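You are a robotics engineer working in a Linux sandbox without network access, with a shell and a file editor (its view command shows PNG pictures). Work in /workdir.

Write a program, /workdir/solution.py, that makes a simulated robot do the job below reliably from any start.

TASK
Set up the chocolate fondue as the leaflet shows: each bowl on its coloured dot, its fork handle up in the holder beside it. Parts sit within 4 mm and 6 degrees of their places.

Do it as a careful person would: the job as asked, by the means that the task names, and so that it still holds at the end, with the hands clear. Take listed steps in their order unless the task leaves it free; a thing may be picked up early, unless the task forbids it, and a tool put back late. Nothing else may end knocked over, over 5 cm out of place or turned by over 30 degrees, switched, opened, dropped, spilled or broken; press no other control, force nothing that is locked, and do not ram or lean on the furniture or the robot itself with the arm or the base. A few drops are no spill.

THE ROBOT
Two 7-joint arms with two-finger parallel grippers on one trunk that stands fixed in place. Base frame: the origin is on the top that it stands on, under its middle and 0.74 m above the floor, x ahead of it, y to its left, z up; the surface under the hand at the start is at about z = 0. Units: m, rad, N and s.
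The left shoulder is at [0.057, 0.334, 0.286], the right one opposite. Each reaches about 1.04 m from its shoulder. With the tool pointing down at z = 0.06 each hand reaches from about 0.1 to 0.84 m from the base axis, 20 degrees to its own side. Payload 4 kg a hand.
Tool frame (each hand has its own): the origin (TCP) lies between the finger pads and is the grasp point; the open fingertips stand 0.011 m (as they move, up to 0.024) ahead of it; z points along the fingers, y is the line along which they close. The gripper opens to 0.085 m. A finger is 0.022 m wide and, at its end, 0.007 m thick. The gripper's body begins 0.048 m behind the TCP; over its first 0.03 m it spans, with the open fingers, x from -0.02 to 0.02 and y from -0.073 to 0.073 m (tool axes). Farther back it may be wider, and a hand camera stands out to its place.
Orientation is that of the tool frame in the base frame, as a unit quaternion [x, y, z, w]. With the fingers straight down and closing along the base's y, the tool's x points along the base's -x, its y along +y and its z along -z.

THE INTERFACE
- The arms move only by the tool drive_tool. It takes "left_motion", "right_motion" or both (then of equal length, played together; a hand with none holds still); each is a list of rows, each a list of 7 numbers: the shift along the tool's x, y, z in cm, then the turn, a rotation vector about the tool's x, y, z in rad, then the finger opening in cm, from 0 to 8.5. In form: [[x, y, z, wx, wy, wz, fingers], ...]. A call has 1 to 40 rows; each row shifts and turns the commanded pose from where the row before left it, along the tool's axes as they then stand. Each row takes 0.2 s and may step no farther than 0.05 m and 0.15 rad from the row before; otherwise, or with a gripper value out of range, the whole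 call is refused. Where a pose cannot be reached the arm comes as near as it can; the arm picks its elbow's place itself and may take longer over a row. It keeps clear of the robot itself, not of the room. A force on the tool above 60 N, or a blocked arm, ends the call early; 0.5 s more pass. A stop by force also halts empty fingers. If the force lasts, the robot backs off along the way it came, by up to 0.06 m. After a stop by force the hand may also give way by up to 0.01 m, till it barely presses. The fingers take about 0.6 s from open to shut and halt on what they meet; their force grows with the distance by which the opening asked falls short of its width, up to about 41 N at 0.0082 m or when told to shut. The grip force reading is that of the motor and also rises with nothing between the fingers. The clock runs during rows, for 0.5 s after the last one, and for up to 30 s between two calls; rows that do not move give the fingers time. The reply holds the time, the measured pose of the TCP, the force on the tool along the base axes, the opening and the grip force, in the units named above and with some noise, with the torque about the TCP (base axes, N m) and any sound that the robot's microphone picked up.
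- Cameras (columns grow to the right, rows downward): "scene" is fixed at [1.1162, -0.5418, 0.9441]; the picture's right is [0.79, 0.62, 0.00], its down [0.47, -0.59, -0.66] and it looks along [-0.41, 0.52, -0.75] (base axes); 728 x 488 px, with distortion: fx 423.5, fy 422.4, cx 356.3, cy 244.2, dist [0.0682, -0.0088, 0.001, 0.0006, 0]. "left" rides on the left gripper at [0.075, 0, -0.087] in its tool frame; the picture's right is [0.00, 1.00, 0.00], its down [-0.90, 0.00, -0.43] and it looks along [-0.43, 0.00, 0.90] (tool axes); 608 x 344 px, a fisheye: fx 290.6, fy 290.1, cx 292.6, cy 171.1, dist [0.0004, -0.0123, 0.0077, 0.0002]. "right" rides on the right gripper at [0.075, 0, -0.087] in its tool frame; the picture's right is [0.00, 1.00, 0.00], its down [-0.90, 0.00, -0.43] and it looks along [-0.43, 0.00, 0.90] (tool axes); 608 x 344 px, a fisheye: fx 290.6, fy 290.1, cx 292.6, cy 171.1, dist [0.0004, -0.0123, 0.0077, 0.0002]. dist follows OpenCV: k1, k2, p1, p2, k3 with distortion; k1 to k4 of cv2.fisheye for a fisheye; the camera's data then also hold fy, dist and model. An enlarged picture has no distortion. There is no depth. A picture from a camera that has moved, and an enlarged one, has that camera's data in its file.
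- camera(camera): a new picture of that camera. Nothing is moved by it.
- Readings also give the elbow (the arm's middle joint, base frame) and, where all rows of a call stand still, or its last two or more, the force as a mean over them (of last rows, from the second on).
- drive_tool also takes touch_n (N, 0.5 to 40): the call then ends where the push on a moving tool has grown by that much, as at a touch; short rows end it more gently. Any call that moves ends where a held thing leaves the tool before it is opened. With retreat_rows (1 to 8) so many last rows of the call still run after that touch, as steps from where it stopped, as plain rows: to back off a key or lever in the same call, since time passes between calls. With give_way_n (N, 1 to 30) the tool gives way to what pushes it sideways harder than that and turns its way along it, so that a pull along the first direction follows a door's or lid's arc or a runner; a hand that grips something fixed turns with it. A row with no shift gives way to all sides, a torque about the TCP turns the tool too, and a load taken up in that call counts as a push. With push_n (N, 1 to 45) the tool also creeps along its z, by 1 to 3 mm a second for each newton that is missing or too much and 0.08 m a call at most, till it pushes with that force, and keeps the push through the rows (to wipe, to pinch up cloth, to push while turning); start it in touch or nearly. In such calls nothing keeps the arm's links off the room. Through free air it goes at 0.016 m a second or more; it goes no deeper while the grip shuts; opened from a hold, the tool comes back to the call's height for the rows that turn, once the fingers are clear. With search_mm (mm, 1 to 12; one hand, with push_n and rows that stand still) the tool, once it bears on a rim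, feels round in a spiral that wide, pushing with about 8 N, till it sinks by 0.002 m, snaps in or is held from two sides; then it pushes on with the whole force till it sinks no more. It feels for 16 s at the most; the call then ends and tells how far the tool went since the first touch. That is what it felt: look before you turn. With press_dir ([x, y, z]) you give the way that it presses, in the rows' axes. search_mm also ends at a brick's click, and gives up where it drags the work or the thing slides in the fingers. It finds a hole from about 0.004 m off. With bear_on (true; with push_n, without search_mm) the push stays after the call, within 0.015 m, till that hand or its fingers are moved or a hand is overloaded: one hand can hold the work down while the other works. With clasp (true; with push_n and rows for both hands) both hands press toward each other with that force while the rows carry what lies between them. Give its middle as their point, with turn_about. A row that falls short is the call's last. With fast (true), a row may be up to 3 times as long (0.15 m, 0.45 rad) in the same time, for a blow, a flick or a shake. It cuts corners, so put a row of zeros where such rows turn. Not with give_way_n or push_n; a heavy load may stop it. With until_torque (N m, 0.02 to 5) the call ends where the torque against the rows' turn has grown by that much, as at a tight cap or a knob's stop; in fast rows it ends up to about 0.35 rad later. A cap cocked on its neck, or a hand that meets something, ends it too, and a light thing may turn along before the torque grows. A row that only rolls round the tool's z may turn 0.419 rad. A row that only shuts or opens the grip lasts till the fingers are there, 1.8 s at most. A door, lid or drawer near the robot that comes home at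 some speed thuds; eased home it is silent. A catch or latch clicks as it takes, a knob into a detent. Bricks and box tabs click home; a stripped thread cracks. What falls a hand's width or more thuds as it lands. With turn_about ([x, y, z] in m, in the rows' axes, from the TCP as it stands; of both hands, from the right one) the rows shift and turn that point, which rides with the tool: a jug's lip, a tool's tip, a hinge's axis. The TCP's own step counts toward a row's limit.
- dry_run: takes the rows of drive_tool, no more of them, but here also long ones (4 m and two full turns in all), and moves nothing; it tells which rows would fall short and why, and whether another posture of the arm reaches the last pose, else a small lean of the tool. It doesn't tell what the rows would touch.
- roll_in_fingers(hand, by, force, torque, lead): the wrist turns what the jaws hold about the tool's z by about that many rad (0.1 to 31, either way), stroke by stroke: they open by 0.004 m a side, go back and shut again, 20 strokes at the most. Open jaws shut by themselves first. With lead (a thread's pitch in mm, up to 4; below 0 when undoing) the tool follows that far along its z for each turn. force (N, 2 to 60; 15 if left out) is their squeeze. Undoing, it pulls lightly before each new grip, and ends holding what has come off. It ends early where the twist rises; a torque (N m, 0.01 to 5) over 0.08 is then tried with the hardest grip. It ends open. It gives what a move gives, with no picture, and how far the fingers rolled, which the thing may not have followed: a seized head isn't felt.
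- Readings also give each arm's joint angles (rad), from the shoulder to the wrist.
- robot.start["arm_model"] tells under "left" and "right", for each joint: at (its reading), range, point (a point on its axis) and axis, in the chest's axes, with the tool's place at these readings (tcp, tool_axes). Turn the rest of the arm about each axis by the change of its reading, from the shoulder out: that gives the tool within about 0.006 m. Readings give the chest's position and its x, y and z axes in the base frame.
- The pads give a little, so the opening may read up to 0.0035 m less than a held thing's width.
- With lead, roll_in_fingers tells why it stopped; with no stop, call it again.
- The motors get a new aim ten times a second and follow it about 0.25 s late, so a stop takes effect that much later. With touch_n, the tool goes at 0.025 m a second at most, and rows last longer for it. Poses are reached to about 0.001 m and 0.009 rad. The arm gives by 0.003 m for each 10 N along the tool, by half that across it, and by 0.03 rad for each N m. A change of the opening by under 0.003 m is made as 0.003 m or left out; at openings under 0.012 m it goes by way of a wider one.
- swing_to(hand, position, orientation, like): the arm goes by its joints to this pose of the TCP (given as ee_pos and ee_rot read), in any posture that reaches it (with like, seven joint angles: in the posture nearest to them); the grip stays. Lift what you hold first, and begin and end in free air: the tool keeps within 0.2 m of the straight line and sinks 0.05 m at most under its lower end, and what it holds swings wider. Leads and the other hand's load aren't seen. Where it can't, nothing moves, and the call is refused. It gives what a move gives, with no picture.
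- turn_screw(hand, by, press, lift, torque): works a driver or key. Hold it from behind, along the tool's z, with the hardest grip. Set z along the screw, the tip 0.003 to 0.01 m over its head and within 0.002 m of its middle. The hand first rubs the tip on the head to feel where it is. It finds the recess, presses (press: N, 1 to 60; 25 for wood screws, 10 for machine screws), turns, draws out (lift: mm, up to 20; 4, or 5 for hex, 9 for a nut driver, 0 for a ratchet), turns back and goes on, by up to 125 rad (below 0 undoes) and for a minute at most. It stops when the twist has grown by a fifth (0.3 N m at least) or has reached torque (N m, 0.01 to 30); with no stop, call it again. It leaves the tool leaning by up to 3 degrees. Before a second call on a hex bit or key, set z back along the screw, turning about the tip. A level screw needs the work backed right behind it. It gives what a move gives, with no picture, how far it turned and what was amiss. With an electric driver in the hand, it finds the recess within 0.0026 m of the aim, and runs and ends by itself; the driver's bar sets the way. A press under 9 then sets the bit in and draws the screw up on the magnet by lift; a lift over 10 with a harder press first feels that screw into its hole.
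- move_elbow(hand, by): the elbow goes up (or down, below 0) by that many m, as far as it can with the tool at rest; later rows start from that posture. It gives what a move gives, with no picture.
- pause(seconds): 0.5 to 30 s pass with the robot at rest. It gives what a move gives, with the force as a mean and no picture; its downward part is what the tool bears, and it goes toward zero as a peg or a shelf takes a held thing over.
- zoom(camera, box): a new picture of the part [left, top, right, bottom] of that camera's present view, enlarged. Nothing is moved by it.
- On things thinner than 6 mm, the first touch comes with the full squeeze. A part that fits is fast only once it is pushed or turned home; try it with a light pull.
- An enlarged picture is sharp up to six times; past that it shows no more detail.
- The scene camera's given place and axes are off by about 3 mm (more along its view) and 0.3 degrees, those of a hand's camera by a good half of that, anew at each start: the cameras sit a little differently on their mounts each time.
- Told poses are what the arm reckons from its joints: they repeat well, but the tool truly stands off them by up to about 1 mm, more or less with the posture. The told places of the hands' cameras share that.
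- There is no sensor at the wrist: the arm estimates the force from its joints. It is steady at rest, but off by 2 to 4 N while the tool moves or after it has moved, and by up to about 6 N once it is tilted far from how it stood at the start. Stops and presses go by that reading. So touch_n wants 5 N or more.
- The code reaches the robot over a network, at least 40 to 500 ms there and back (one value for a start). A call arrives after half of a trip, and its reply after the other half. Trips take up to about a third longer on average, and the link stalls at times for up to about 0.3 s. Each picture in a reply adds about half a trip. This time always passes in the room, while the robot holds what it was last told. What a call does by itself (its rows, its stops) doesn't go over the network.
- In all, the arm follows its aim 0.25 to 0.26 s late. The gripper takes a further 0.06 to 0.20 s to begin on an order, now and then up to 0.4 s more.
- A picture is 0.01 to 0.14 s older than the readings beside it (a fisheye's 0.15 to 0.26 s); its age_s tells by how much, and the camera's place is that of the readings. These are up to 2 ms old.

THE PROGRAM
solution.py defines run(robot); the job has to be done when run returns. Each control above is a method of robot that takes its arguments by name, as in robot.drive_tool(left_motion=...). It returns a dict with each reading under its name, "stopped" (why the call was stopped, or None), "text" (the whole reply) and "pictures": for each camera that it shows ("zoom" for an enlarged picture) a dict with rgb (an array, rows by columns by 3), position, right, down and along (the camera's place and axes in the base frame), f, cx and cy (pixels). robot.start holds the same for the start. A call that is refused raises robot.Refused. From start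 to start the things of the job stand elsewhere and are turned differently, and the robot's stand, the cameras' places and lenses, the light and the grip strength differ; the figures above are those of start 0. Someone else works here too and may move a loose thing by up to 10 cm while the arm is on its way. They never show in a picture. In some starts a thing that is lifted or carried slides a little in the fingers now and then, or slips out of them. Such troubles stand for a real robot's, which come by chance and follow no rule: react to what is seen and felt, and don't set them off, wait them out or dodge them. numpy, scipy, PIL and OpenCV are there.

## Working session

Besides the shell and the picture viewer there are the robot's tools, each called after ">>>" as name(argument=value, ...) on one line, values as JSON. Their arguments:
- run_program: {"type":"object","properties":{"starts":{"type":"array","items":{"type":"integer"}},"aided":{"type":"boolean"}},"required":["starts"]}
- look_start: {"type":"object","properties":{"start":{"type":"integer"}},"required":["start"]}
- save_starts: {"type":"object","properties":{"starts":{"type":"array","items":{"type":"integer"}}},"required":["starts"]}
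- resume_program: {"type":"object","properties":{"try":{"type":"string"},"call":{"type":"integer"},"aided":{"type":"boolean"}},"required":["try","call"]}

Start 0 reads:
time_s: 0.0
left_ee_pos: [0.3998, 0.6593, 0.2918]
left_ee_rot: [0.0, 1.0, 0.0, 0.0]
left_contact_force: [0.0, 0.0, 0.0]
left_torque: [0.0, 0.0, 0.0]
left_grip_width: 0.0853
left_grasp_force: 0.0
left_joint angles: [-0.59, 0.41, 0.279, 1.398, -0.113, 1.349, -2.267]
left_elbow: [0.1971, 0.429, 0.6709]
right_ee_pos: [0.4067, -0.2148, 0.3494]
right_ee_rot: [-0.002, 1.0, 0.001, 0.0]
right_contact_force: [0.0, 0.0, 0.0]
right_torque: [0.0, 0.0, 0.0]
right_grip_width: 0.0853
right_grasp_force: 0.0
right_joint angles: [-0.611, 0.342, -1.271, 1.559, 0.326, 1.482, 2.471]
right_elbow: [0.1652, -0.4161, 0.6841]
chest position: [0.0, 0.0002, 0.2859]
chest axes: [[1.0, 0.0004, 0.0], [-0.0004, 1.0, 0.0], [0.0, 0.0, 1.0]]
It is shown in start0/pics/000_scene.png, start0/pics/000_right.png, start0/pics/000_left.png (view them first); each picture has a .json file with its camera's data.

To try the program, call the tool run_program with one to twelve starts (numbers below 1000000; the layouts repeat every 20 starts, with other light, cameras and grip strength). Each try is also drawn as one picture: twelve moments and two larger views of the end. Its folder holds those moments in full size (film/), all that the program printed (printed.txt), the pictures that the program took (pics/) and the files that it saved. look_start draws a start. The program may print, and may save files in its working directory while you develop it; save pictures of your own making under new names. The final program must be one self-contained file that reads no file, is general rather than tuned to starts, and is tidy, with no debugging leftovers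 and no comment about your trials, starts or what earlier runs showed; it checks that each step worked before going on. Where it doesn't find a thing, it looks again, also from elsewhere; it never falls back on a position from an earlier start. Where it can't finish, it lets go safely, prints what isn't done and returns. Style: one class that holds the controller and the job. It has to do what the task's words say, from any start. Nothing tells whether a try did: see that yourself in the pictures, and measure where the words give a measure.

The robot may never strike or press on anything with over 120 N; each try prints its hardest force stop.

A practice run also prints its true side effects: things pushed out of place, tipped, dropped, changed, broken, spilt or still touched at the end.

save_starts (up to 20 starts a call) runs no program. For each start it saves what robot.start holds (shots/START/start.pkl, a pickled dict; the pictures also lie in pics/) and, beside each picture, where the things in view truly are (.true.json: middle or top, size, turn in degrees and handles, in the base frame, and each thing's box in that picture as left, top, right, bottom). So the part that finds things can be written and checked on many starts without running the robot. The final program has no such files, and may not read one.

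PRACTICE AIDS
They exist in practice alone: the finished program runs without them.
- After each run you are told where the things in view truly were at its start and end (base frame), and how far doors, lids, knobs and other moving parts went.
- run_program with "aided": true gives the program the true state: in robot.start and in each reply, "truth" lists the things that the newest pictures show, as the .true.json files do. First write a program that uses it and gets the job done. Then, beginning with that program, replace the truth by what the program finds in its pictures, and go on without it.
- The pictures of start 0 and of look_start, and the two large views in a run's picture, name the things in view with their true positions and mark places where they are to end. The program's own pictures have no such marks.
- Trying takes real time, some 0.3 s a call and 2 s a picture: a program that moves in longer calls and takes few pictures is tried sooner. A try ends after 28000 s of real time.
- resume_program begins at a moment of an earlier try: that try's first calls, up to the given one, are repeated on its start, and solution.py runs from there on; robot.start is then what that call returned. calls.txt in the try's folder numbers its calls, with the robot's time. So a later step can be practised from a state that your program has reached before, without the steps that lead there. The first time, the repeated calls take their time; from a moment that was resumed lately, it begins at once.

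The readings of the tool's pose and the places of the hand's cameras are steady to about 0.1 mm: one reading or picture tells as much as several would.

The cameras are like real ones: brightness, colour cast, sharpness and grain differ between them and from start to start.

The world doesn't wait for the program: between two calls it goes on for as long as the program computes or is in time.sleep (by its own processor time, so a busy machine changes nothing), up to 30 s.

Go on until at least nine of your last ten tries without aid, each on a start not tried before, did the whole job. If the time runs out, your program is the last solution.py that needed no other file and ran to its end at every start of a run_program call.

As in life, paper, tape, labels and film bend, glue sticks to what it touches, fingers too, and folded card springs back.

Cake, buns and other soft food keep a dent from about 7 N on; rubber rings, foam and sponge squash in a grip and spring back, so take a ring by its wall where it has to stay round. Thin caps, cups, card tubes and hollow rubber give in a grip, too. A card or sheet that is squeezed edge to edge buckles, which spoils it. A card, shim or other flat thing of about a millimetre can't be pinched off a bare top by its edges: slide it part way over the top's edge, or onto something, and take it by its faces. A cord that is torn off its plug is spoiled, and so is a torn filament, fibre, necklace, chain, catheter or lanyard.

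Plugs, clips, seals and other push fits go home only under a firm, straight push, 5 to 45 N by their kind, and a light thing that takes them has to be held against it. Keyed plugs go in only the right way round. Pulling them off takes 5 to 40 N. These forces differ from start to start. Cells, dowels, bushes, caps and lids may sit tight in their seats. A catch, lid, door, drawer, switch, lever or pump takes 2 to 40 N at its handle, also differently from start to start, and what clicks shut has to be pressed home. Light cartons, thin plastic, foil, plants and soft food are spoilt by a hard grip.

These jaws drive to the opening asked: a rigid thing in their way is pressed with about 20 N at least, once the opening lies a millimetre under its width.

```bash
cd /workdir; ls -laR . | head -50; cat start0/pics/*.json; nproc; python3 -c "import cv2, scipy, numpy; print(cv2.__version__, scipy.__version__, numpy.__version__)"
```

```text
.:
total 16
drwxr-xr-x  4 agent agent 4096 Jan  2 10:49 .
drwxr-xr-x 22 root  root  4096 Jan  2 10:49 ..
drwxr-xr-x  2 agent agent 4096 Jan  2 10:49 pics
drwxr-xr-x  3 agent agent 4096 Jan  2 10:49 start0

./pics:
total 8
drwxr-xr-x 2 agent agent 4096 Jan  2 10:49 .
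drwxr-xr-x 4 agent agent 4096 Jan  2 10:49 ..

./start0:
total 12
drwxr-xr-x 3 agent agent 4096 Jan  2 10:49 .
drwxr-xr-x 4 agent agent 4096 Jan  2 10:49 ..
drwxr-xr-x 2 agent agent 4096 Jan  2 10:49 pics

./start0/pics:
total 1220
drwxr-xr-x 2 agent agent   4096 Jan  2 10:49 .
drwxr-xr-x 3 agent agent   4096 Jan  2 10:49 ..
-rw-r--r-- 1 agent agent    270 Jan  1  1970 000_left.json
-rw-r--r-- 1 agent agent 328332 Jan  1  1970 000_left.png
-rw-r--r-- 1 agent agent    272 Jan  1  1970 000_right.json
-rw-r--r-- 1 agent agent 311237 Jan  1  1970 000_right.png
-rw-r--r-- 1 agent agent    273 Jan  1  1970 000_scene.json
-rw-r--r-- 1 agent agent 584595 Jan  1  1970 000_scene.png
{"position": [0.3249, 0.6597, 0.378], "right": [0.0002, 1.0, 0.0007], "down": [0.9021, -0.0004, 0.4317], "along": [0.4317, 0.0005, -0.9021], "f": 290.6, "cx": 292.6, "cy": 171.1, "fy": 290.1, "dist": [0.0004, -0.0123, 0.0077, 0.0002], "model": "fisheye", "age_s": 0.208}{"position": [0.3314, -0.2151, 0.4359], "right": [-0.0032, 1.0, 0.0027], "down": [0.9023, 0.0017, 0.4311], "along": [0.4311, 0.0038, -0.9023], "f": 290.6, "cx": 292.6, "cy": 171.1, "fy": 290.1, "dist": [0.0004, -0.0123, 0.0077, 0.0002], "model": "fisheye", "age_s": 0.187}{"position": [1.1162, -0.5418, 0.9441], "right": [0.7858, 0.6185, 0.0], "down": [0.4653, -0.5912, -0.6588], "along": [-0.4075, 0.5177, -0.7523], "f": 423.5, "cx": 356.3, "cy": 244.2, "fy": 422.4, "dist": [0.0682, -0.0088, 0.001, 0.0006, 0], "model": "radial", "age_s": 0.1}2
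4.12.0 1.16.1 2.3.5
```

View /workdir/start0/pics/000_scene.png

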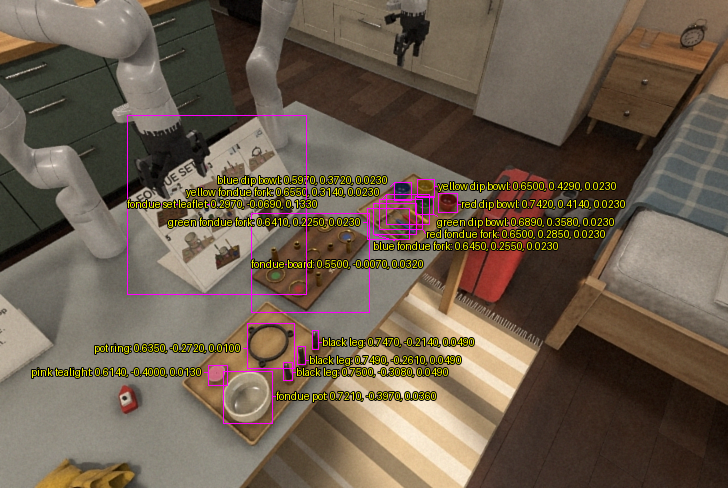

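View /workdir/start0/pics/000_right.png

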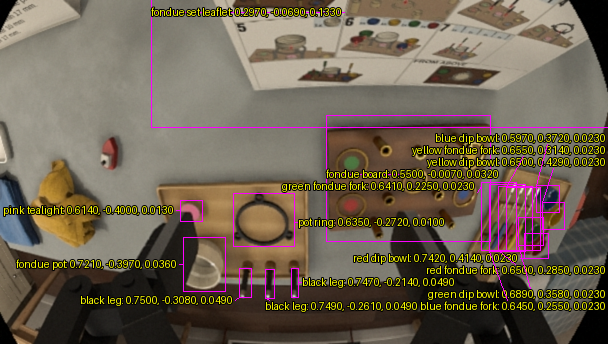

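View /workdir/start0/pics/000_left.png

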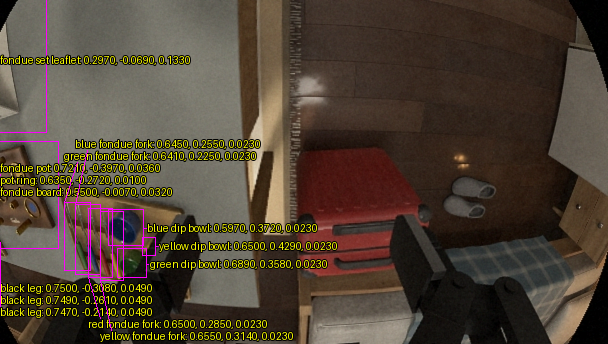

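>>> save_starts(starts=[0,1,2,3,4,5,6,7,8,9,10,11,12,13,14,15,16,17,18,19])

```text
shots/0: start.pkl, pics/000_scene.true.json, pics/000_right.true.json, pics/000_left.true.json
shots/1: start.pkl, pics/000_scene.true.json, pics/000_right.true.json, pics/000_left.true.json
shots/2: start.pkl, pics/000_scene.true.json, pics/000_right.true.json, pics/000_left.true.json
start 3: the simulator could not run this start; take another
shots/4: start.pkl, pics/000_scene.true.json, pics/000_right.true.json, pics/000_left.true.json
shots/5: start.pkl, pics/000_scene.true.json, pics/000_right.true.json, pics/000_left.true.json
shots/6: start.pkl, pics/000_scene.true.json, pics/000_right.true.json, pics/000_left.true.json
shots/7: start.pkl, pics/000_scene.true.json, pics/000_right.true.json, pics/000_left.true.json
start 8: the simulator could not run this start; take another
shots/9: start.pkl, pics/000_scene.true.json, pics/000_right.true.json, pics/000_left.true.json
shots/10: start.pkl, pics/000_scene.true.json, pics/000_right.true.json, pics/000_left.true.json
shots/11: start.pkl, pics/000_scene.true.json, pics/000_right.true.json, pics/000_left.true.json
shots/12: start.pkl, pics/000_scene.true.json, pics/000_right.true.json, pics/000_left.true.json
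shots/13: start.pkl, pics/000_scene.true.json, pics/000_right.true.json, pics/000_left.true.json
shots/14: start.pkl, pics/000_scene.true.json, pics/000_right.true.json, pics/000_left.true.json
shots/15: start.pkl, pics/000_scene.true.json, pics/000_right.true.json, pics/000_left.true.json
shots/16: start.pkl, pics/000_scene.true.json, pics/000_right.true.json, pics/000_left.true.json
shots/17: start.pkl, pics/000_scene.true.json, pics/000_right.true.json, pics/000_left.true.json
shots/18: start.pkl, pics/000_scene.true.json, pics/000_right.true.json, pics/000_left.true.json
shots/19: start.pkl, pics/000_scene.true.json, pics/000_right.true.json, pics/000_left.true.json
```

```bash
cd /workdir; ls -R shots/0; cat shots/0/pics/000_scene.true.json; python3 -c "
import pickle
s=pickle.load(open('shots/0/start.pkl','rb'))
for k,v in s.items():
    if k=='pictures':
        for c,p in v.items(): print(c,{kk:(vv if kk!='rgb' else vv.shape) for kk,vv in p.items()})
    else: print(k,':',v)
"
```

```text
shots/0:
pics
start.pkl

shots/0/pics:
000_left.json
000_left.png
000_left.true.json
000_right.json
000_right.png
000_right.true.json
000_scene.json
000_scene.png
000_scene.true.json
{"time_s": 0.0, "things": [{"name": "fondue board", "centre": [0.55, -0.007, 0.032], "size": [0.3, 0.19, 0.063], "yaw": 94.0, "tilt": 0, "foot_top_z": [0.0, 0.063], "box": [251, 213, 369, 312]}, {"name": "black leg", "centre": [0.75, -0.308, 0.049], "size": [0.012, 0.012, 0.087], "yaw": 92.0, "tilt": 0, "foot_top_z": [0.005, 0.092], "box": [283, 362, 292, 380]}, {"name": "black leg", "centre": [0.749, -0.261, 0.049], "size": [0.012, 0.012, 0.087], "yaw": 92.0, "tilt": 0, "foot_top_z": [0.005, 0.092], "box": [297, 346, 305, 364]}, {"name": "black leg", "centre": [0.747, -0.214, 0.049], "size": [0.012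, 0.012, 0.087], "yaw": 92.0, "tilt": 0, "foot_top_z": [0.005, 0.092], "box": [312, 330, 318, 349]}, {"name": "pink tealight", "centre": [0.614, -0.4, 0.013], "size": [0.038, 0.038, 0.016], "yaw": 92.0, "tilt": 0, "foot_top_z": [0.005, 0.021], "box": [208, 365, 227, 385]}, {"name": "pot ring", "centre": [0.635, -0.272, 0.01], "size": [0.112, 0.112, 0.009], "yaw": 92.0, "tilt": 0, "foot_top_z": [0.005, 0.014], "box": [247, 323, 294, 368]}, {"name": "fondue pot", "centre": [0.721, -0.397, 0.036], "size": [0.094, 0.093, 0.061], "yaw": 92.0, "tilt": 0, "foot_top_z": [0.005, 0.066], "box": [223, 371, 272, 423]}, {"name": "red dip bowl", "centre": [0.742, 0.414, 0.023], "size": [0.056, 0.056, 0.035], "yaw": 81.0, "tilt": 0, "foot_top_z": [0.005, 0.04], "box": [438, 193, 457, 212]}, {"name": "red fondue fork", "centre": [0.65, 0.285, 0.023], "size": [0.012, 0.012, 0.171], "yaw": 82.0, "tilt": 90, "foot_top_z": [0.015, 0.03], "box": [379, 199, 422, 229]}, {"name": "green dip bowl", "centre": [0.689, 0.358, 0.023], "size": [0.056, 0.056, 0.035], "yaw": 81.0, "tilt": 0, "foot_top_z": [0.005, 0.04], "box": [415, 196, 433, 214]}, {"name": "green fondue fork", "centre": [0.641, 0.225, 0.023], "size": [0.012, 0.012, 0.171], "yaw": 82.0, "tilt": 90, "foot_top_z": [0.015, 0.03], "box": [367, 208, 409, 239]}, {"name": "yellow dip bowl", "centre": [0.65, 0.429, 0.023], "size": [0.056, 0.056, 0.035], "yaw": 81.0, "tilt": 0, "foot_top_z": [0.005, 0.04], "box": [417, 179, 434, 197]}, {"name": "yellow fondue fork", "centre": [0.655, 0.314, 0.023], "size": [0.012, 0.012, 0.171], "yaw": 82.0, "tilt": 90, "foot_top_z": [0.015, 0.03], "box": [386, 194, 429, 224]}, {"name": "blue dip bowl", "centre": [0.597, 0.372, 0.023], "size": [0.056, 0.056, 0.035], "yaw": 81.0, "tilt": 0, "foot_top_z": [0.005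, 0.04], "box": [394, 182, 411, 200]}, {"name": "blue fondue fork", "centre": [0.645, 0.255, 0.023], "size": [0.012, 0.012, 0.171], "yaw": 82.0, "tilt": 90, "foot_top_z": [0.015, 0.03], "box": [373, 203, 416, 234]}, {"name": "fondue set leaflet", "centre": [0.297, -0.069, 0.133], "size": [0.42, 0.193, 0.265], "yaw": 93.0, "tilt": 0, "foot_top_z": [0.0, 0.265], "box": [127, 115, 306, 294]}]}stopped : None
text : time_s: 0.0
left_ee_pos: [0.3998, 0.6593, 0.2918]
left_ee_rot: [0.0, 1.0, 0.0, 0.0]
left_contact_force: [0.0, 0.0, 0.0]
left_torque: [0.0, 0.0, 0.0]
left_grip_width: 0.0853
left_grasp_force: 0.0
left_joint angles: [-0.59, 0.41, 0.279, 1.398, -0.113, 1.349, -2.267]
left_elbow: [0.1971, 0.429, 0.6709]
right_ee_pos: [0.4067, -0.2148, 0.3494]
right_ee_rot: [-0.002, 1.0, 0.001, 0.0]
right_contact_force: [0.0, 0.0, 0.0]
right_torque: [0.0, 0.0, 0.0]
right_grip_width: 0.0853
right_grasp_force: 0.0
right_joint angles: [-0.611, 0.342, -1.271, 1.559, 0.326, 1.482, 2.471]
right_elbow: [0.1652, -0.4161, 0.6841]
chest position: [0.0, 0.0002, 0.2859]
chest axes: [[1.0, 0.0004, 0.0], [-0.0004, 1.0, 0.0], [0.0, 0.0, 1.0]]
time_s : 0.0
left_ee_pos : [0.3998, 0.6593, 0.2918]
left_ee_rot : [0.0, 1.0, 0.0, 0.0]
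left_contact_force : [0.0, 0.0, 0.0]
left_torque : [0.0, 0.0, 0.0]
left_grip_width : 0.0853
left_grasp_force : 0.0
left_joint angles : [-0.59, 0.41, 0.279, 1.398, -0.113, 1.349, -2.267]
left_elbow : [0.1971, 0.429, 0.6709]
right_ee_pos : [0.4067, -0.2148, 0.3494]
right_ee_rot : [-0.002, 1.0, 0.001, 0.0]
right_contact_force : [0.0, 0.0, 0.0]
right_torque : [0.0, 0.0, 0.0]
right_grip_width : 0.0853
right_grasp_force : 0.0
right_joint angles : [-0.611, 0.342, -1.271, 1.559, 0.326, 1.482, 2.471]
right_elbow : [0.1652, -0.4161, 0.6841]
chest position : [0.0, 0.0002, 0.2859]
chest axes : [[1.0, 0.0004, 0.0], [-0.0004, 1.0, 0.0], [0.0, 0.0, 1.0]]
scene {'position': array([ 1.1162, -0.5418,  0.9441]), 'right': array([0.7858, 0.6185, 0.    ]), 'down': array([ 0.4653, -0.5912, -0.6588]), 'along': array([-0.4075,  0.5177, -0.7523]), 'f': 423.5, 'cx': 356.3, 'cy': 244.2, 'fy': 422.4, 'dist': array([ 0.0682, -0.0088,  0.001 ,  0.0006,  0.    ]), 'model': 'radial', 'age_s': 0.1, 'rgb': (488, 728, 3)}
right {'position': array([ 0.3314, -0.2151,  0.4359]), 'right': array([-0.0032,  1.    ,  0.0027]), 'down': array([0.9023, 0.0017, 0.4311]), 'along': array([ 0.4311,  0.0038, -0.9023]), 'f': 290.6, 'cx': 292.6, 'cy': 171.1, 'fy': 290.1, 'dist': array([ 0.0004, -0.0123,  0.0077,  0.0002]), 'model': 'fisheye', 'age_s': 0.187, 'rgb': (344, 608, 3)}
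left {'position': array([0.3249, 0.6597, 0.378 ]), 'right': array([2.e-04, 1.e+00, 7.e-04]), 'down': array([ 9.021e-01, -4.000e-04,  4.317e-01]), 'along': array([ 4.317e-01,  5.000e-04, -9.021e-01]), 'f': 290.6, 'cx': 292.6, 'cy': 171.1, 'fy': 290.1, 'dist': array([ 0.0004, -0.0123,  0.0077,  0.0002]), 'model': 'fisheye', 'age_s': 0.208, 'rgb': (344, 608, 3)}
arm_model : {'left': {'at': [-0.58957, 0.40963, 0.28013, 1.39836, -0.11397, 1.34914, -2.26788], 'range': [[-3.05433, 3.05433], [-2.19911, 2.19911], [-3.05433, 3.05433], [0.03491, 2.53073], [-3.05433, 3.05433], [-2.04204, 2.04204], [-3.05433, 3.05433]], 'point': [[0.06, 0.33, -0.1283], [0.057, 0.3345, 0.0], [0.1231, 0.3864, 0.193], [0.1975, 0.4288, 0.3853], [0.333, 0.5803, 0.3388], [0.3995, 0.6594, 0.3155], [0.3998, 0.6592, 0.148]], 'axis': [[0.0, 0.0, -1.0], [-0.556, 0.8312, 0.0], [0.331, 0.2215, 0.9173], [-0.7451, 0.6578, 0.1101], [0.6272, 0.7472, -0.2198], [-0.7661, 0.6427, -0.0008], [0.0007, -0.0004, -1.0]], 'slides': [False, False, False, False, False, False, False], 'tcp': [0.3999, 0.6591, 0.006], 'tool_axes': [[-1.0, 0.0011, -0.0007], [0.0011, 1.0, -0.0004], [0.0007, -0.0004, -1.0]]}, 'right': {'at': [-0.61121, 0.34208, -1.27095, 1.55823, 0.3262, 1.48196, 2.47191], 'range': [[-3.05433, 3.05433], [-2.19911, 2.19911], [-3.05433, 3.05433], [0.03491, 2.53073], [-3.05433, 3.05433], [-2.04204, 2.04204], [-3.05433, 3.05433]], 'point': [[0.06, -0.33, -0.1283], [0.0569, -0.3344, 0.0], [0.111, -0.3801, 0.1982], [0.1652, -0.4158, 0.3985], [0.3241, -0.2817, 0.3823], [0.4065, -0.2158, 0.3731], [0.4065, -0.2154, 0.2056]], 'axis': [[0.0, 0.0, 1.0], [0.5739, 0.8189, 0.0], [-0.2747, 0.1925, -0.9421], [-0.5675, 0.7584, 0.3204], [-0.7796, -0.6202, 0.0873], [-0.6225, 0.7826, 0.0014], [-0.0003, -0.0019, 1.0]], 'slides': [False, False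, False, False, False, False, False], 'tcp': [0.4065, -0.2151, 0.0636], 'tool_axes': [[-1.0, -0.0023, -0.0003], [-0.0023, 1.0, 0.0019], [0.0003, 0.0019, -1.0]]}}
```

```bash
cd /workdir; mkdir -p scratch; python3 -c "
from PIL import Image
import glob
ids=[0,1,2,4,5,6,7,9,10,11,12,13,14,15,16,17,18,19]
for part,sub in enumerate([ids[:6],ids[6:12],ids[12:]]):
    W=Image.new('RGB',(728*2,488*3))
    for i,s in enumerate(sub):
        W.paste(Image.open(f'shots/{s}/pics/000_scene.png'),(728*(i%2),488*(i//2)))
    W.save(f'scratch/scenes{part}.png')
"
python3 - <<'E'
import json,pickle
ids=[0,1,2,4,5,6,7,9,10,11,12,13,14,15,16,17,18,19]
for s in ids:
    st=pickle.load(open(f'/workdir/shots/{s}/start.pkl','rb'))
    print('---',s,'L',st['left_ee_pos'],'R',st['right_ee_pos'],'cam',st['pictures']['scene']['position'],st['pictures']['scene']['f'],st['pictures']['scene']['rgb'].shape,st['pictures']['left']['f'],st['pictures']['left']['rgb'].shape)
    t=json.load(open(f'/workdir/shots/{s}/pics/000_scene.true.json'))['things']
    print('; '.join(f"{x['name'].replace('fondue ','').replace('dip ','')} {x['centre'][0]:.2f},{x['centre'][1]:.2f} y{x['yaw']:.0f}" for x in t))
E
```

```text
--- 0 L [0.3998, 0.6593, 0.2918] R [0.4067, -0.2148, 0.3494] cam [ 1.1162 -0.5418  0.9441] 423.5 (488, 728, 3) 290.6 (344, 608, 3)
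board 0.55,-0.01 y94; black leg 0.75,-0.31 y92; black leg 0.75,-0.26 y92; black leg 0.75,-0.21 y92; pink tealight 0.61,-0.40 y92; pot ring 0.64,-0.27 y92; pot 0.72,-0.40 y92; red bowl 0.74,0.41 y81; red fork 0.65,0.28 y82; green bowl 0.69,0.36 y81; green fork 0.64,0.23 y82; yellow bowl 0.65,0.43 y81; yellow fork 0.66,0.31 y82; blue bowl 0.60,0.37 y81; blue fork 0.65,0.26 y82; set leaflet 0.30,-0.07 y93
--- 1 L [0.4064, 0.2146, 0.3035] R [0.4311, -0.1598, 0.3238] cam [0.9549 0.5373 0.8848] 454.2 (488, 728, 3) 290.6 (344, 608, 3)
board 0.48,-0.01 y90; black leg 0.66,-0.31 y92; black leg 0.65,-0.26 y92; black leg 0.65,-0.21 y92; pink tealight 0.54,-0.40 y50; pot ring 0.53,-0.26 y-168; pot 0.62,-0.40 y92; red bowl 0.64,0.43 y88; red fork 0.56,0.29 y88; green bowl 0.59,0.37 y88; green fork 0.56,0.23 y88; yellow bowl 0.54,0.43 y88; yellow fork 0.56,0.32 y88; blue bowl 0.50,0.37 y88; blue fork 0.56,0.26 y88; set leaflet 0.20,-0.06 y90
--- 2 L [0.4197, 0.1881, 0.3473] R [0.4204, -0.1864, 0.3354] cam [ 0.8136 -0.7031  0.7322] 478.2 (488, 728, 3) 290.6 (344, 608, 3)
board 0.51,0.04 y88; black leg 0.67,-0.27 y87; black leg 0.67,-0.22 y87; black leg 0.67,-0.17 y87; pink tealight 0.52,-0.34 y87; pot ring 0.56,-0.22 y87; pot 0.63,-0.35 y87; red bowl 0.64,0.46 y93; red fork 0.58,0.31 y93; green bowl 0.60,0.39 y93; green fork 0.58,0.25 y93; yellow bowl 0.55,0.45 y93; yellow fork 0.58,0.34 y93; blue bowl 0.51,0.39 y93; blue fork 0.58,0.28 y93; set leaflet 0.26,0.03 y84
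--- 4 L [0.4217, 0.1834, 0.2902] R [0.4326, -0.1563, 0.3293] cam [0.858  0.6171 0.918 ] 423.6 (488, 728, 3) 290.6 (344, 608, 3)
board 0.50,0.04 y85; black leg 0.69,-0.27 y94; black leg 0.69,-0.22 y94; black leg 0.69,-0.17 y94; pink tealight 0.56,-0.36 y94; pot ring 0.55,-0.22 y27; pot 0.66,-0.36 y94; red bowl 0.67,0.47 y96; red fork 0.62,0.32 y96; green bowl 0.64,0.40 y96; green fork 0.62,0.26 y96; yellow bowl 0.58,0.46 y96; yellow fork 0.61,0.35 y96; blue bowl 0.54,0.39 y96; blue fork 0.62,0.29 y96; set leaflet 0.25,-0.05 y87
--- 5 L [0.4326, 0.156, 0.3224] R [0.4895, -0.2377, 0.3215] cam [0.8645 0.7031 0.7515] 445.6 (488, 728, 3) 290.6 (344, 608, 3)
board 0.47,-0.00 y86; black leg 0.62,-0.31 y87; black leg 0.62,-0.26 y87; black leg 0.62,-0.22 y87; pink tealight 0.49,-0.38 y-113; pot ring 0.50,-0.26 y-114; pot 0.58,-0.40 y87; red bowl 0.63,0.43 y87; red fork 0.56,0.29 y88; green bowl 0.59,0.37 y87; green fork 0.55,0.23 y88; yellow bowl 0.54,0.44 y87; yellow fork 0.56,0.33 y88; blue bowl 0.49,0.38 y87; blue fork 0.55,0.27 y88; pot tray 0.54,-0.32 y87
--- 6 L [0.4212, 0.1844, 0.274] R [0.4947, -0.226, 0.2778] cam [1.0183 0.4283 0.9052] 501.1 (488, 728, 3) 290.6 (344, 608, 3)
board 0.46,-0.00 y86; black leg 0.57,-0.30 y101; black leg 0.56,-0.26 y101; black leg 0.56,-0.21 y101; pink tealight 0.47,-0.41 y121; pot ring 0.46,-0.29 y101; pot 0.56,-0.40 y101; red bowl 0.61,0.43 y95; red fork 0.55,0.28 y96; green bowl 0.57,0.36 y95; green fork 0.56,0.22 y96; yellow bowl 0.52,0.42 y95; yellow fork 0.55,0.31 y96; blue bowl 0.48,0.35 y95; blue fork 0.56,0.25 y96; pot tray 0.50,-0.33 y101
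--- 7 L [0.4652, 0.2823, 0.2515] R [0.4462, -0.1102, 0.2988] cam [ 0.7342 -0.8041  0.6425] 507.0 (488, 728, 3) 290.6 (344, 608, 3)
board 0.53,0.04 y92; black leg 0.64,-0.27 y103; black leg 0.63,-0.23 y103; black leg 0.62,-0.18 y103; pink tealight 0.51,-0.36 y-5; pot ring 0.53,-0.26 y103; pot 0.63,-0.36 y103; red bowl 0.66,0.46 y81; red fork 0.57,0.34 y81; green bowl 0.61,0.41 y81; green fork 0.56,0.28 y81; yellow bowl 0.57,0.48 y81; yellow fork 0.57,0.36 y81; blue bowl 0.51,0.42 y81; blue fork 0.56,0.30 y81; fork tray 0.58,0.38 y81
--- 9 L [0.4101, 0.2082, 0.3333] R [0.496, -0.2224, 0.281] cam [ 1.1947 -0.8918  0.9737] 642.1 (488, 728, 3) 290.6 (344, 608, 3)
board 0.58,-0.00 y92; black leg 0.73,-0.30 y95; black leg 0.73,-0.26 y95; black leg 0.73,-0.21 y95; pink tealight 0.62,-0.41 y-96; pot ring 0.62,-0.27 y95; pot 0.71,-0.39 y95; red bowl 0.67,0.42 y87; red fork 0.59,0.28 y87; green bowl 0.63,0.36 y87; green fork 0.59,0.23 y87; yellow bowl 0.58,0.43 y87; yellow fork 0.60,0.32 y87; blue bowl 0.53,0.37 y87; blue fork 0.59,0.26 y87; set leaflet 0.30,-0.10 y88
--- 10 L [0.4245, 0.1765, 0.3446] R [0.4957, -0.2233, 0.2508] cam [ 1.1197 -0.5005  0.7201] 563.5 (488, 728, 3) 290.6 (344, 608, 3)
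board 0.47,-0.01 y89; black leg 0.59,-0.30 y93; black leg 0.59,-0.26 y93; black leg 0.59,-0.21 y93; pink tealight 0.43,-0.38 y-170; pot ring 0.48,-0.27 y93; pot 0.56,-0.40 y93; red bowl 0.57,0.44 y107; red fork 0.54,0.29 y107; green bowl 0.54,0.37 y107; green fork 0.56,0.23 y107; yellow bowl 0.48,0.42 y107; yellow fork 0.53,0.32 y107; blue bowl 0.46,0.34 y107; blue fork 0.55,0.26 y107; pot tray 0.52,-0.32 y93
--- 11 L [0.3975, 0.6583, 0.2931] R [0.4373, -0.1418, 0.3059] cam [ 1.2268 -0.5415  0.8484] 495.8 (488, 728, 3) 290.6 (344, 608, 3)
board 0.57,-0.01 y89; black leg 0.72,-0.32 y88; black leg 0.73,-0.27 y88; black leg 0.73,-0.22 y88; pink tealight 0.58,-0.40 y88; pot ring 0.61,-0.27 y88; pot 0.68,-0.41 y4; red bowl 0.72,0.42 y86; red fork 0.64,0.29 y86; green bowl 0.68,0.36 y86; green fork 0.64,0.23 y86; yellow bowl 0.63,0.43 y86; yellow fork 0.65,0.32 y86; blue bowl 0.58,0.37 y86; blue fork 0.64,0.26 y86; set leaflet 0.29,-0.01 y101
--- 12 L [0.4852, 0.2474, 0.3097] R [0.4412, -0.13, 0.347] cam [ 0.9393 -0.5875  0.8137] 465.5 (488, 728, 3) 290.6 (344, 608, 3)
board 0.48,-0.01 y90; black leg 0.64,-0.30 y89; black leg 0.64,-0.26 y89; black leg 0.64,-0.21 y89; pink tealight 0.47,-0.36 y-41; pot ring 0.53,-0.26 y89; pot 0.60,-0.39 y89; red bowl 0.57,0.43 y89; red fork 0.50,0.29 y89; green bowl 0.53,0.36 y89; green fork 0.49,0.23 y89; yellow bowl 0.48,0.43 y89; yellow fork 0.50,0.32 y89; blue bowl 0.43,0.37 y89; blue fork 0.50,0.26 y89; fork tray 0.50,0.34 y89
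--- 13 L [0.4298, 0.1631, 0.2743] R [0.4824, -0.2496, 0.338] cam [1.1374 0.6636 0.6847] 543.0 (488, 728, 3) 290.6 (344, 608, 3)
board 0.58,-0.01 y90; black leg 0.72,-0.30 y90; black leg 0.72,-0.25 y90; black leg 0.72,-0.21 y90; pink tealight 0.56,-0.35 y11; pot ring 0.61,-0.26 y90; pot 0.71,-0.39 y-143; red bowl 0.67,0.40 y81; red fork 0.57,0.27 y81; green bowl 0.61,0.35 y81; green fork 0.56,0.21 y81; yellow bowl 0.57,0.42 y81; yellow fork 0.58,0.30 y81; blue bowl 0.52,0.36 y81; blue fork 0.57,0.24 y81; set leaflet 0.30,-0.09 y91
--- 14 L [0.4522, 0.3018, 0.271] R [0.5069, -0.196, 0.2422] cam [1.0387 0.5128 0.8281] 523.6 (488, 728, 3) 290.6 (344, 608, 3)
board 0.40,0.03 y90; black leg 0.57,-0.27 y87; black leg 0.58,-0.22 y87; black leg 0.58,-0.18 y87; pink tealight 0.42,-0.36 y51; pot ring 0.46,-0.22 y87; pot 0.54,-0.36 y87; red bowl 0.58,0.45 y83; red fork 0.49,0.32 y83; green bowl 0.53,0.40 y83; green fork 0.49,0.26 y83; yellow bowl 0.49,0.47 y83; yellow fork 0.50,0.35 y83; blue bowl 0.44,0.41 y83; blue fork 0.49,0.29 y83; pot tray 0.50,-0.28 y87
--- 15 L [0.4358, 0.1464, 0.3221] R [0.4409, -0.1314, 0.3303] cam [0.7225 0.6233 0.9037] 407.2 (488, 728, 3) 290.6 (344, 608, 3)
board 0.58,-0.01 y90; black leg 0.73,-0.30 y103; black leg 0.72,-0.26 y103; black leg 0.71,-0.21 y103; pink tealight 0.60,-0.41 y-132; pot ring 0.62,-0.29 y103; pot 0.72,-0.40 y103; red bowl 0.67,0.43 y86; red fork 0.59,0.29 y86; green bowl 0.62,0.37 y86; green fork 0.59,0.23 y86; yellow bowl 0.58,0.44 y86; yellow fork 0.59,0.32 y86; blue bowl 0.53,0.38 y86; blue fork 0.59,0.26 y86; set leaflet 0.29,-0.06 y99
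--- 16 L [0.4093, 0.21, 0.3042] R [0.4947, -0.2255, 0.3084] cam [0.6976 0.6272 0.8756] 405.2 (488, 728, 3) 290.6 (344, 608, 3)
board 0.48,-0.01 y91; black leg 0.59,-0.31 y91; black leg 0.59,-0.26 y91; black leg 0.59,-0.22 y91; pink tealight 0.45,-0.40 y91; pot ring 0.48,-0.27 y91; pot 0.56,-0.40 y91; red bowl 0.63,0.43 y84; red fork 0.55,0.30 y84; green bowl 0.58,0.37 y84; green fork 0.54,0.24 y84; yellow bowl 0.54,0.44 y84; yellow fork 0.55,0.33 y84; blue bowl 0.49,0.38 y84; blue fork 0.55,0.27 y84; pot tray 0.51,-0.32 y91
--- 17 L [0.4537, 0.2991, 0.335] R [0.4369, -0.1436, 0.2992] cam [ 1.0817 -0.3729  0.9141] 477.2 (488, 728, 3) 290.6 (344, 608, 3)
board 0.51,0.04 y89; black leg 0.68,-0.26 y89; black leg 0.68,-0.21 y89; black leg 0.68,-0.17 y89; pink tealight 0.54,-0.33 y4; pot ring 0.56,-0.22 y89; pot 0.64,-0.36 y44; red bowl 0.64,0.47 y88; red fork 0.57,0.33 y89; green bowl 0.60,0.41 y88; green fork 0.56,0.27 y89; yellow bowl 0.55,0.47 y88; yellow fork 0.57,0.36 y89; blue bowl 0.50,0.41 y88; blue fork 0.57,0.30 y89; set leaflet 0.26,-0.02 y99
--- 18 L [0.4747, 0.2643, 0.3155] R [0.4319, -0.1579, 0.2765] cam [0.9941 0.5685 0.8656] 439.6 (488, 728, 3) 290.6 (344, 608, 3)
board 0.58,-0.01 y90; black leg 0.67,-0.32 y86; black leg 0.68,-0.28 y86; black leg 0.68,-0.23 y86; pink tealight 0.52,-0.37 y-178; pot ring 0.56,-0.25 y-68; pot 0.63,-0.41 y86; red bowl 0.68,0.45 y101; red fork 0.63,0.29 y102; green bowl 0.65,0.38 y101; green fork 0.65,0.23 y102; yellow bowl 0.58,0.43 y101; yellow fork 0.63,0.32 y102; blue bowl 0.55,0.36 y101; blue fork 0.64,0.26 y102; set leaflet 0.32,0.08 y100
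--- 19 L [0.4281, 0.1677, 0.3299] R [0.4818, -0.2513, 0.2565] cam [ 1.2168 -0.9111  0.955 ] 642.1 (488, 728, 3) 290.6 (344, 608, 3)
board 0.58,-0.01 y-98; black leg 0.72,-0.32 y99; black leg 0.71,-0.27 y99; black leg 0.70,-0.22 y99; pink tealight 0.59,-0.39 y140; pot ring 0.60,-0.29 y99; pot 0.70,-0.41 y99; red bowl 0.68,0.42 y80; red fork 0.59,0.30 y81; green bowl 0.63,0.37 y80; green fork 0.58,0.24 y81; yellow bowl 0.59,0.44 y80; yellow fork 0.59,0.33 y81; blue bowl 0.54,0.39 y80; blue fork 0.58,0.27 y81; set leaflet 0.34,-0.09 y88
```

View /workdir/scratch/scenes0.png

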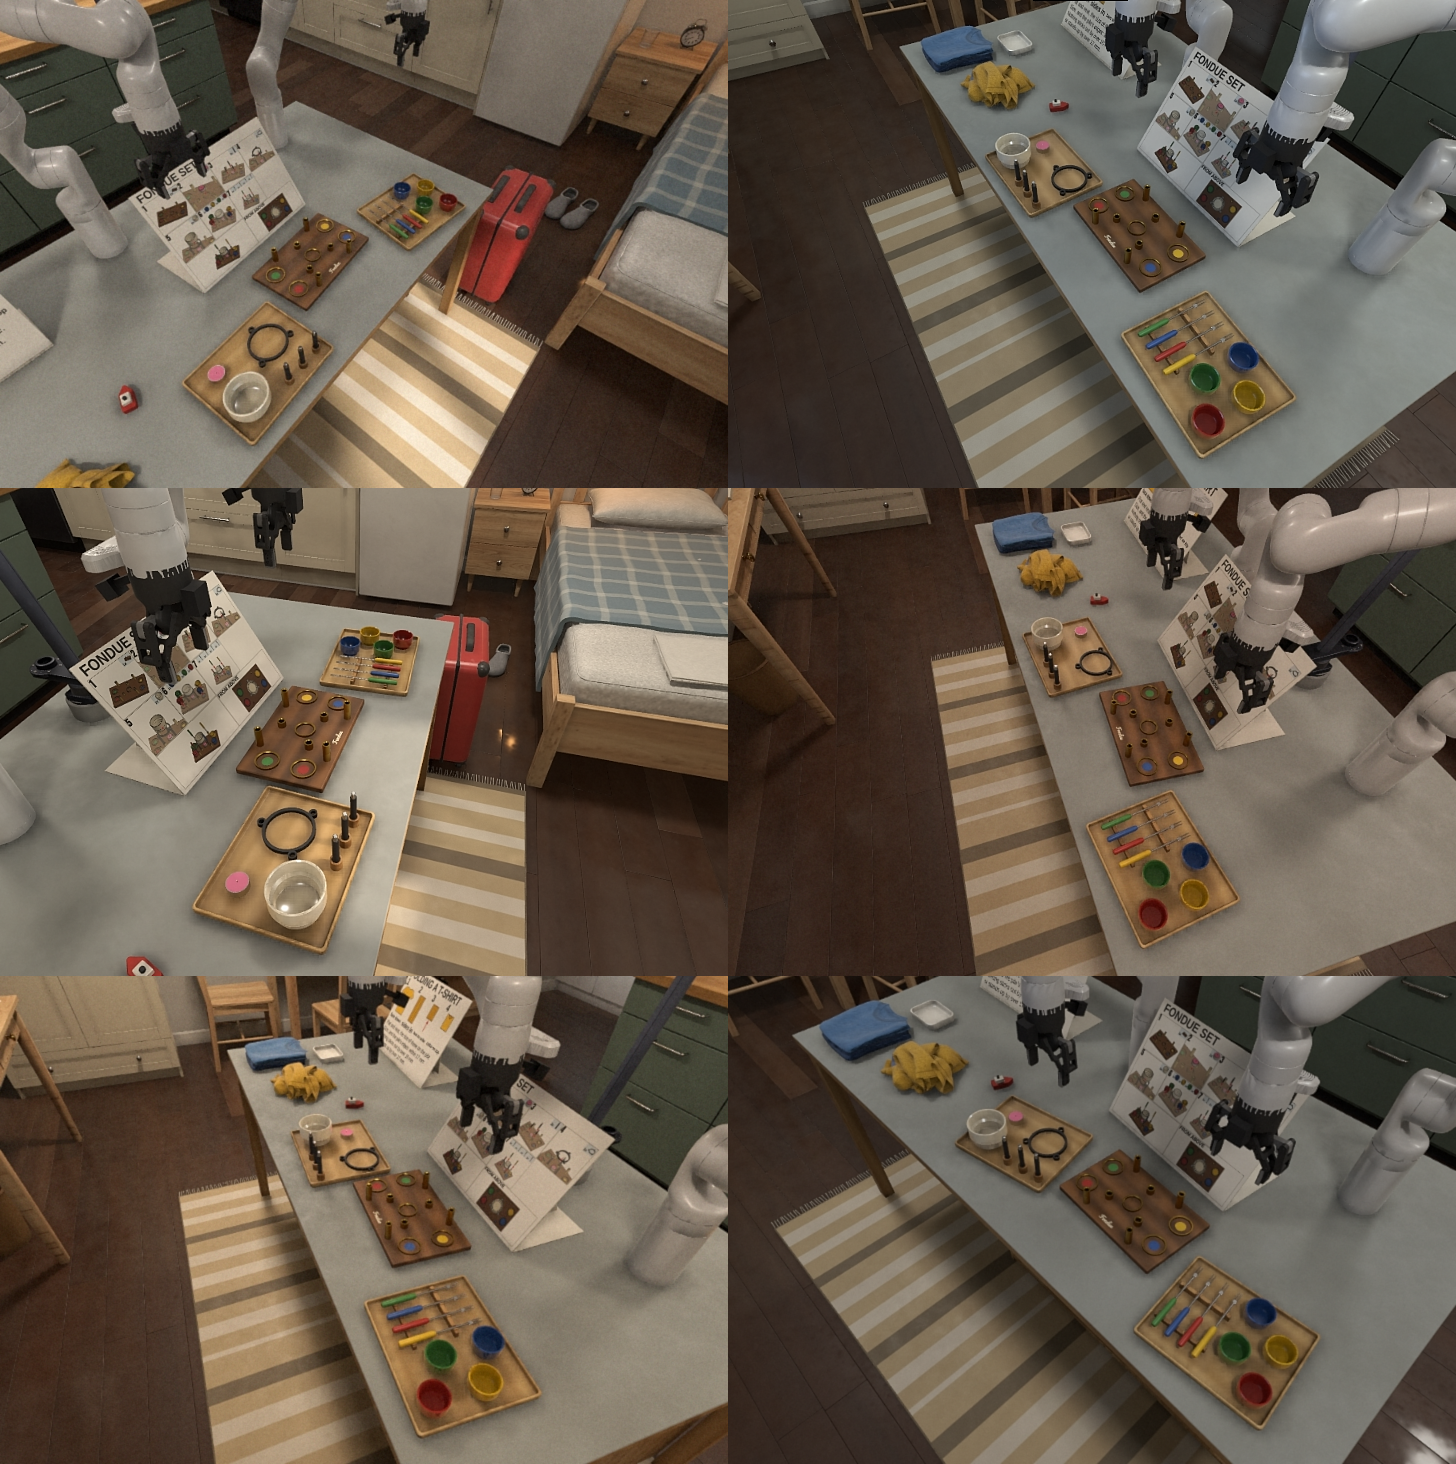

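```bash
cd /workdir; cat > solution.py <<'E'
import numpy as np
from PIL import Image
def run(robot):
    print(robot.start.get('truth'))
    r=robot.drive_tool(right_motion=[[0,-2,-0.5,0,0,0,8.5]]*10)
    print(r['text']); print(r['pictures'].keys())
    for n,b in dict(leaf=[125,110,310,295],leafa=[130,150,230,250],leafb=[200,110,310,210],leafc=[150,200,250,300],leafd=[210,160,310,260],board=[250,205,372,315],pot=[180,300,335,445],fork=[355,170,470,250]).items():
        r=robot.zoom(camera='scene',box=b)
        p=r['pictures']['zoom']
        print(n,r['time_s'] if 'time_s' in r else None,{k:(v if k!='rgb' else v.shape) for k,v in p.items()})
        Image.fromarray(p['rgb']).save(n+'.png')
    print(r['text'])
E
```

```text
(no output)
```

>>> run_program(starts=[0], aided=true)

```text
start 0: the program ran to its end; ended at 6 s after 9 calls; force stops 0; side effects: none; picture: runs/002_start0/film.png
truly, at the start (base frame, m): fondue board middle [0.55, -0.007, 0.032], turned 94.0 degrees; black leg middle [0.75, -0.308, 0.049], turned 92.0 degrees; black leg middle [0.749, -0.261, 0.049], turned 92.0 degrees; black leg middle [0.747, -0.214, 0.049], turned 92.0 degrees; pink tealight middle [0.614, -0.4, 0.013], turned 92.0 degrees; pot ring middle [0.635, -0.272, 0.01], turned 92.0 degrees; fondue pot middle [0.721, -0.397, 0.036], turned 92.0 degrees; red dip bowl middle [0.742, 0.414, 0.023], turned 81.0 degrees; red fondue fork middle [0.65, 0.285, 0.023], turned 82.0 degrees; green dip bowl middle [0.689, 0.358, 0.023], turned 81.0 degrees; green fondue fork middle [0.641, 0.225, 0.023], turned 82.0 degrees; yellow dip bowl middle [0.65, 0.429, 0.023], turned 81.0 degrees; yellow fondue fork middle [0.655, 0.314, 0.023], turned 82.0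 degrees; blue dip bowl middle [0.597, 0.372, 0.023], turned 81.0 degrees; blue fondue fork middle [0.645, 0.255, 0.023], turned 82.0 degrees; fondue set leaflet middle [0.297, -0.069, 0.133], turned 93.0 degrees
truly, at the end (base frame, m): fondue board middle [0.55, -0.007, 0.032], turned 94.0 degrees; black leg middle [0.75, -0.308, 0.049], turned 92.0 degrees; black leg middle [0.749, -0.261, 0.049], turned 92.0 degrees; black leg middle [0.747, -0.214, 0.049], turned 92.0 degrees; pink tealight middle [0.614, -0.4, 0.013], turned 92.0 degrees; pot ring middle [0.635, -0.272, 0.01], turned 92.0 degrees; fondue pot middle [0.721, -0.397, 0.036], turned 92.0 degrees; red dip bowl middle [0.742, 0.414, 0.023], turned 81.0 degrees; red fondue fork middle [0.65, 0.285, 0.023], turned 82.0 degrees; green dip bowl middle [0.689, 0.358, 0.023], turned 81.0 degrees; green fondue fork middle [0.641, 0.225, 0.023], turned 82.0 degrees; yellow dip bowl middle [0.65, 0.429, 0.023], turned 81.0 degrees; yellow fondue fork middle [0.655, 0.314, 0.023], turned 82.0 degrees; blue dip bowl middle [0.597, 0.372, 0.023], turned 81.0 degrees; blue fondue fork middle [0.645, 0.255, 0.023], turned 82.0 degrees; toy boat middle [0.5, -0.55, 0.018], turned 160.0 degrees
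right_grasp_force: 0.0
right_joint angles: [-1.241, 0.435, -1.534, 1.428, 0.433, 1.682, 2.906]
right_elbow: [0.1051, -0.496, 0.67]
right joints allow a turn about the tool's z of: [6.283, -0.698]
chest position: [0.0, 0.0002, 0.2859]
chest axes: [[1.0, 0.0, 0.0], [0.0, 1.0, 0.0], [0.0, 0.0, 1.0]]
dict_keys([])
leaf None {'position': array([ 1.1162, -0.5418,  0.9441]), 'right': array([0.7858, 0.6185, 0.    ]), 'down': array([ 0.4653, -0.5912, -0.6588]), 'along': array([-0.4075,  0.5177, -0.7523]), 'f': 1114.0, 'cx': 723.0, 'cy': 351.5, 'age_s': 0.077, 'rgb': (485, 728, 3)}
leafa None {'position': array([ 1.1162, -0.5418,  0.9441]), 'right': array([0.7858, 0.6185, 0.    ]), 'down': array([ 0.4653, -0.5912, -0.6588]), 'along': array([-0.4075,  0.5177, -0.7523]), 'f': 2065.7, 'cx': 1212.0, 'cy': 457.1, 'age_s': 0.098, 'rgb': (485, 728, 3)}
leafb None {'position': array([ 1.1162, -0.5418,  0.9441]), 'right': array([0.7858, 0.6185, 0.    ]), 'down': array([ 0.4653, -0.5912, -0.6588]), 'along': array([-0.4075,  0.5177, -0.7523]), 'f': 2062.4, 'cx': 853.3, 'cy': 651.0, 'age_s': 0.109, 'rgb': (485, 728, 3)}
leafc None {'position': array([ 1.1162, -0.5418,  0.9441]), 'right': array([0.7858, 0.6185, 0.    ]), 'down': array([ 0.4653, -0.5912, -0.6588]), 'along': array([-0.4075,  0.5177, -0.7523]), 'f': 2059.2, 'cx': 1115.4, 'cy': 214.6, 'age_s': 0.053, 'rgb': (485, 728, 3)}
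leafd None {'position': array([ 1.1162, -0.5418,  0.9441]), 'right': array([0.7858, 0.6185, 0.    ]), 'down': array([ 0.4653, -0.5912, -0.6588]), 'along': array([-0.4075,  0.5177, -0.7523]), 'f': 2054.3, 'cx': 828.1, 'cy': 408.4, 'age_s': 0.074, 'rgb': (485, 728, 3)}
board None {'position': array([ 1.1162, -0.5418,  0.9441]), 'right': array([0.7858, 0.6185, 0.    ]), 'down': array([ 0.4653, -0.5912, -0.6588]), 'along': array([-0.4075,  0.5177, -0.7523]), 'f': 1868.1, 'cx': 562.9, 'cy': 173.1, 'age_s': 0.115, 'rgb': (485, 728, 3)}
pot None {'position': array([ 1.1162, -0.5418,  0.9441]), 'right': array([0.7858, 0.6185, 0.    ]), 'down': array([ 0.4653, -0.5912, -0.6588]), 'along': array([-0.4075,  0.5177, -0.7523]), 'f': 1437.8, 'cx': 695.4, 'cy': -187.4, 'age_s': 0.053, 'rgb': (485, 728, 3)}
fork None {'position': array([ 1.1162, -0.5418,  0.9441]), 'right': array([0.7858, 0.6185, 0.    ]), 'down': array([ 0.4653, -0.5912, -0.6588]), 'along': array([-0.4075,  0.5177, -0.7523]), 'f': 2568.4, 'cx': 24.7, 'cy': 450.2, 'age_s': 0.094, 'rgb': (485, 728, 3)}
6.06 times; it has an f, cx and cy of its own
```

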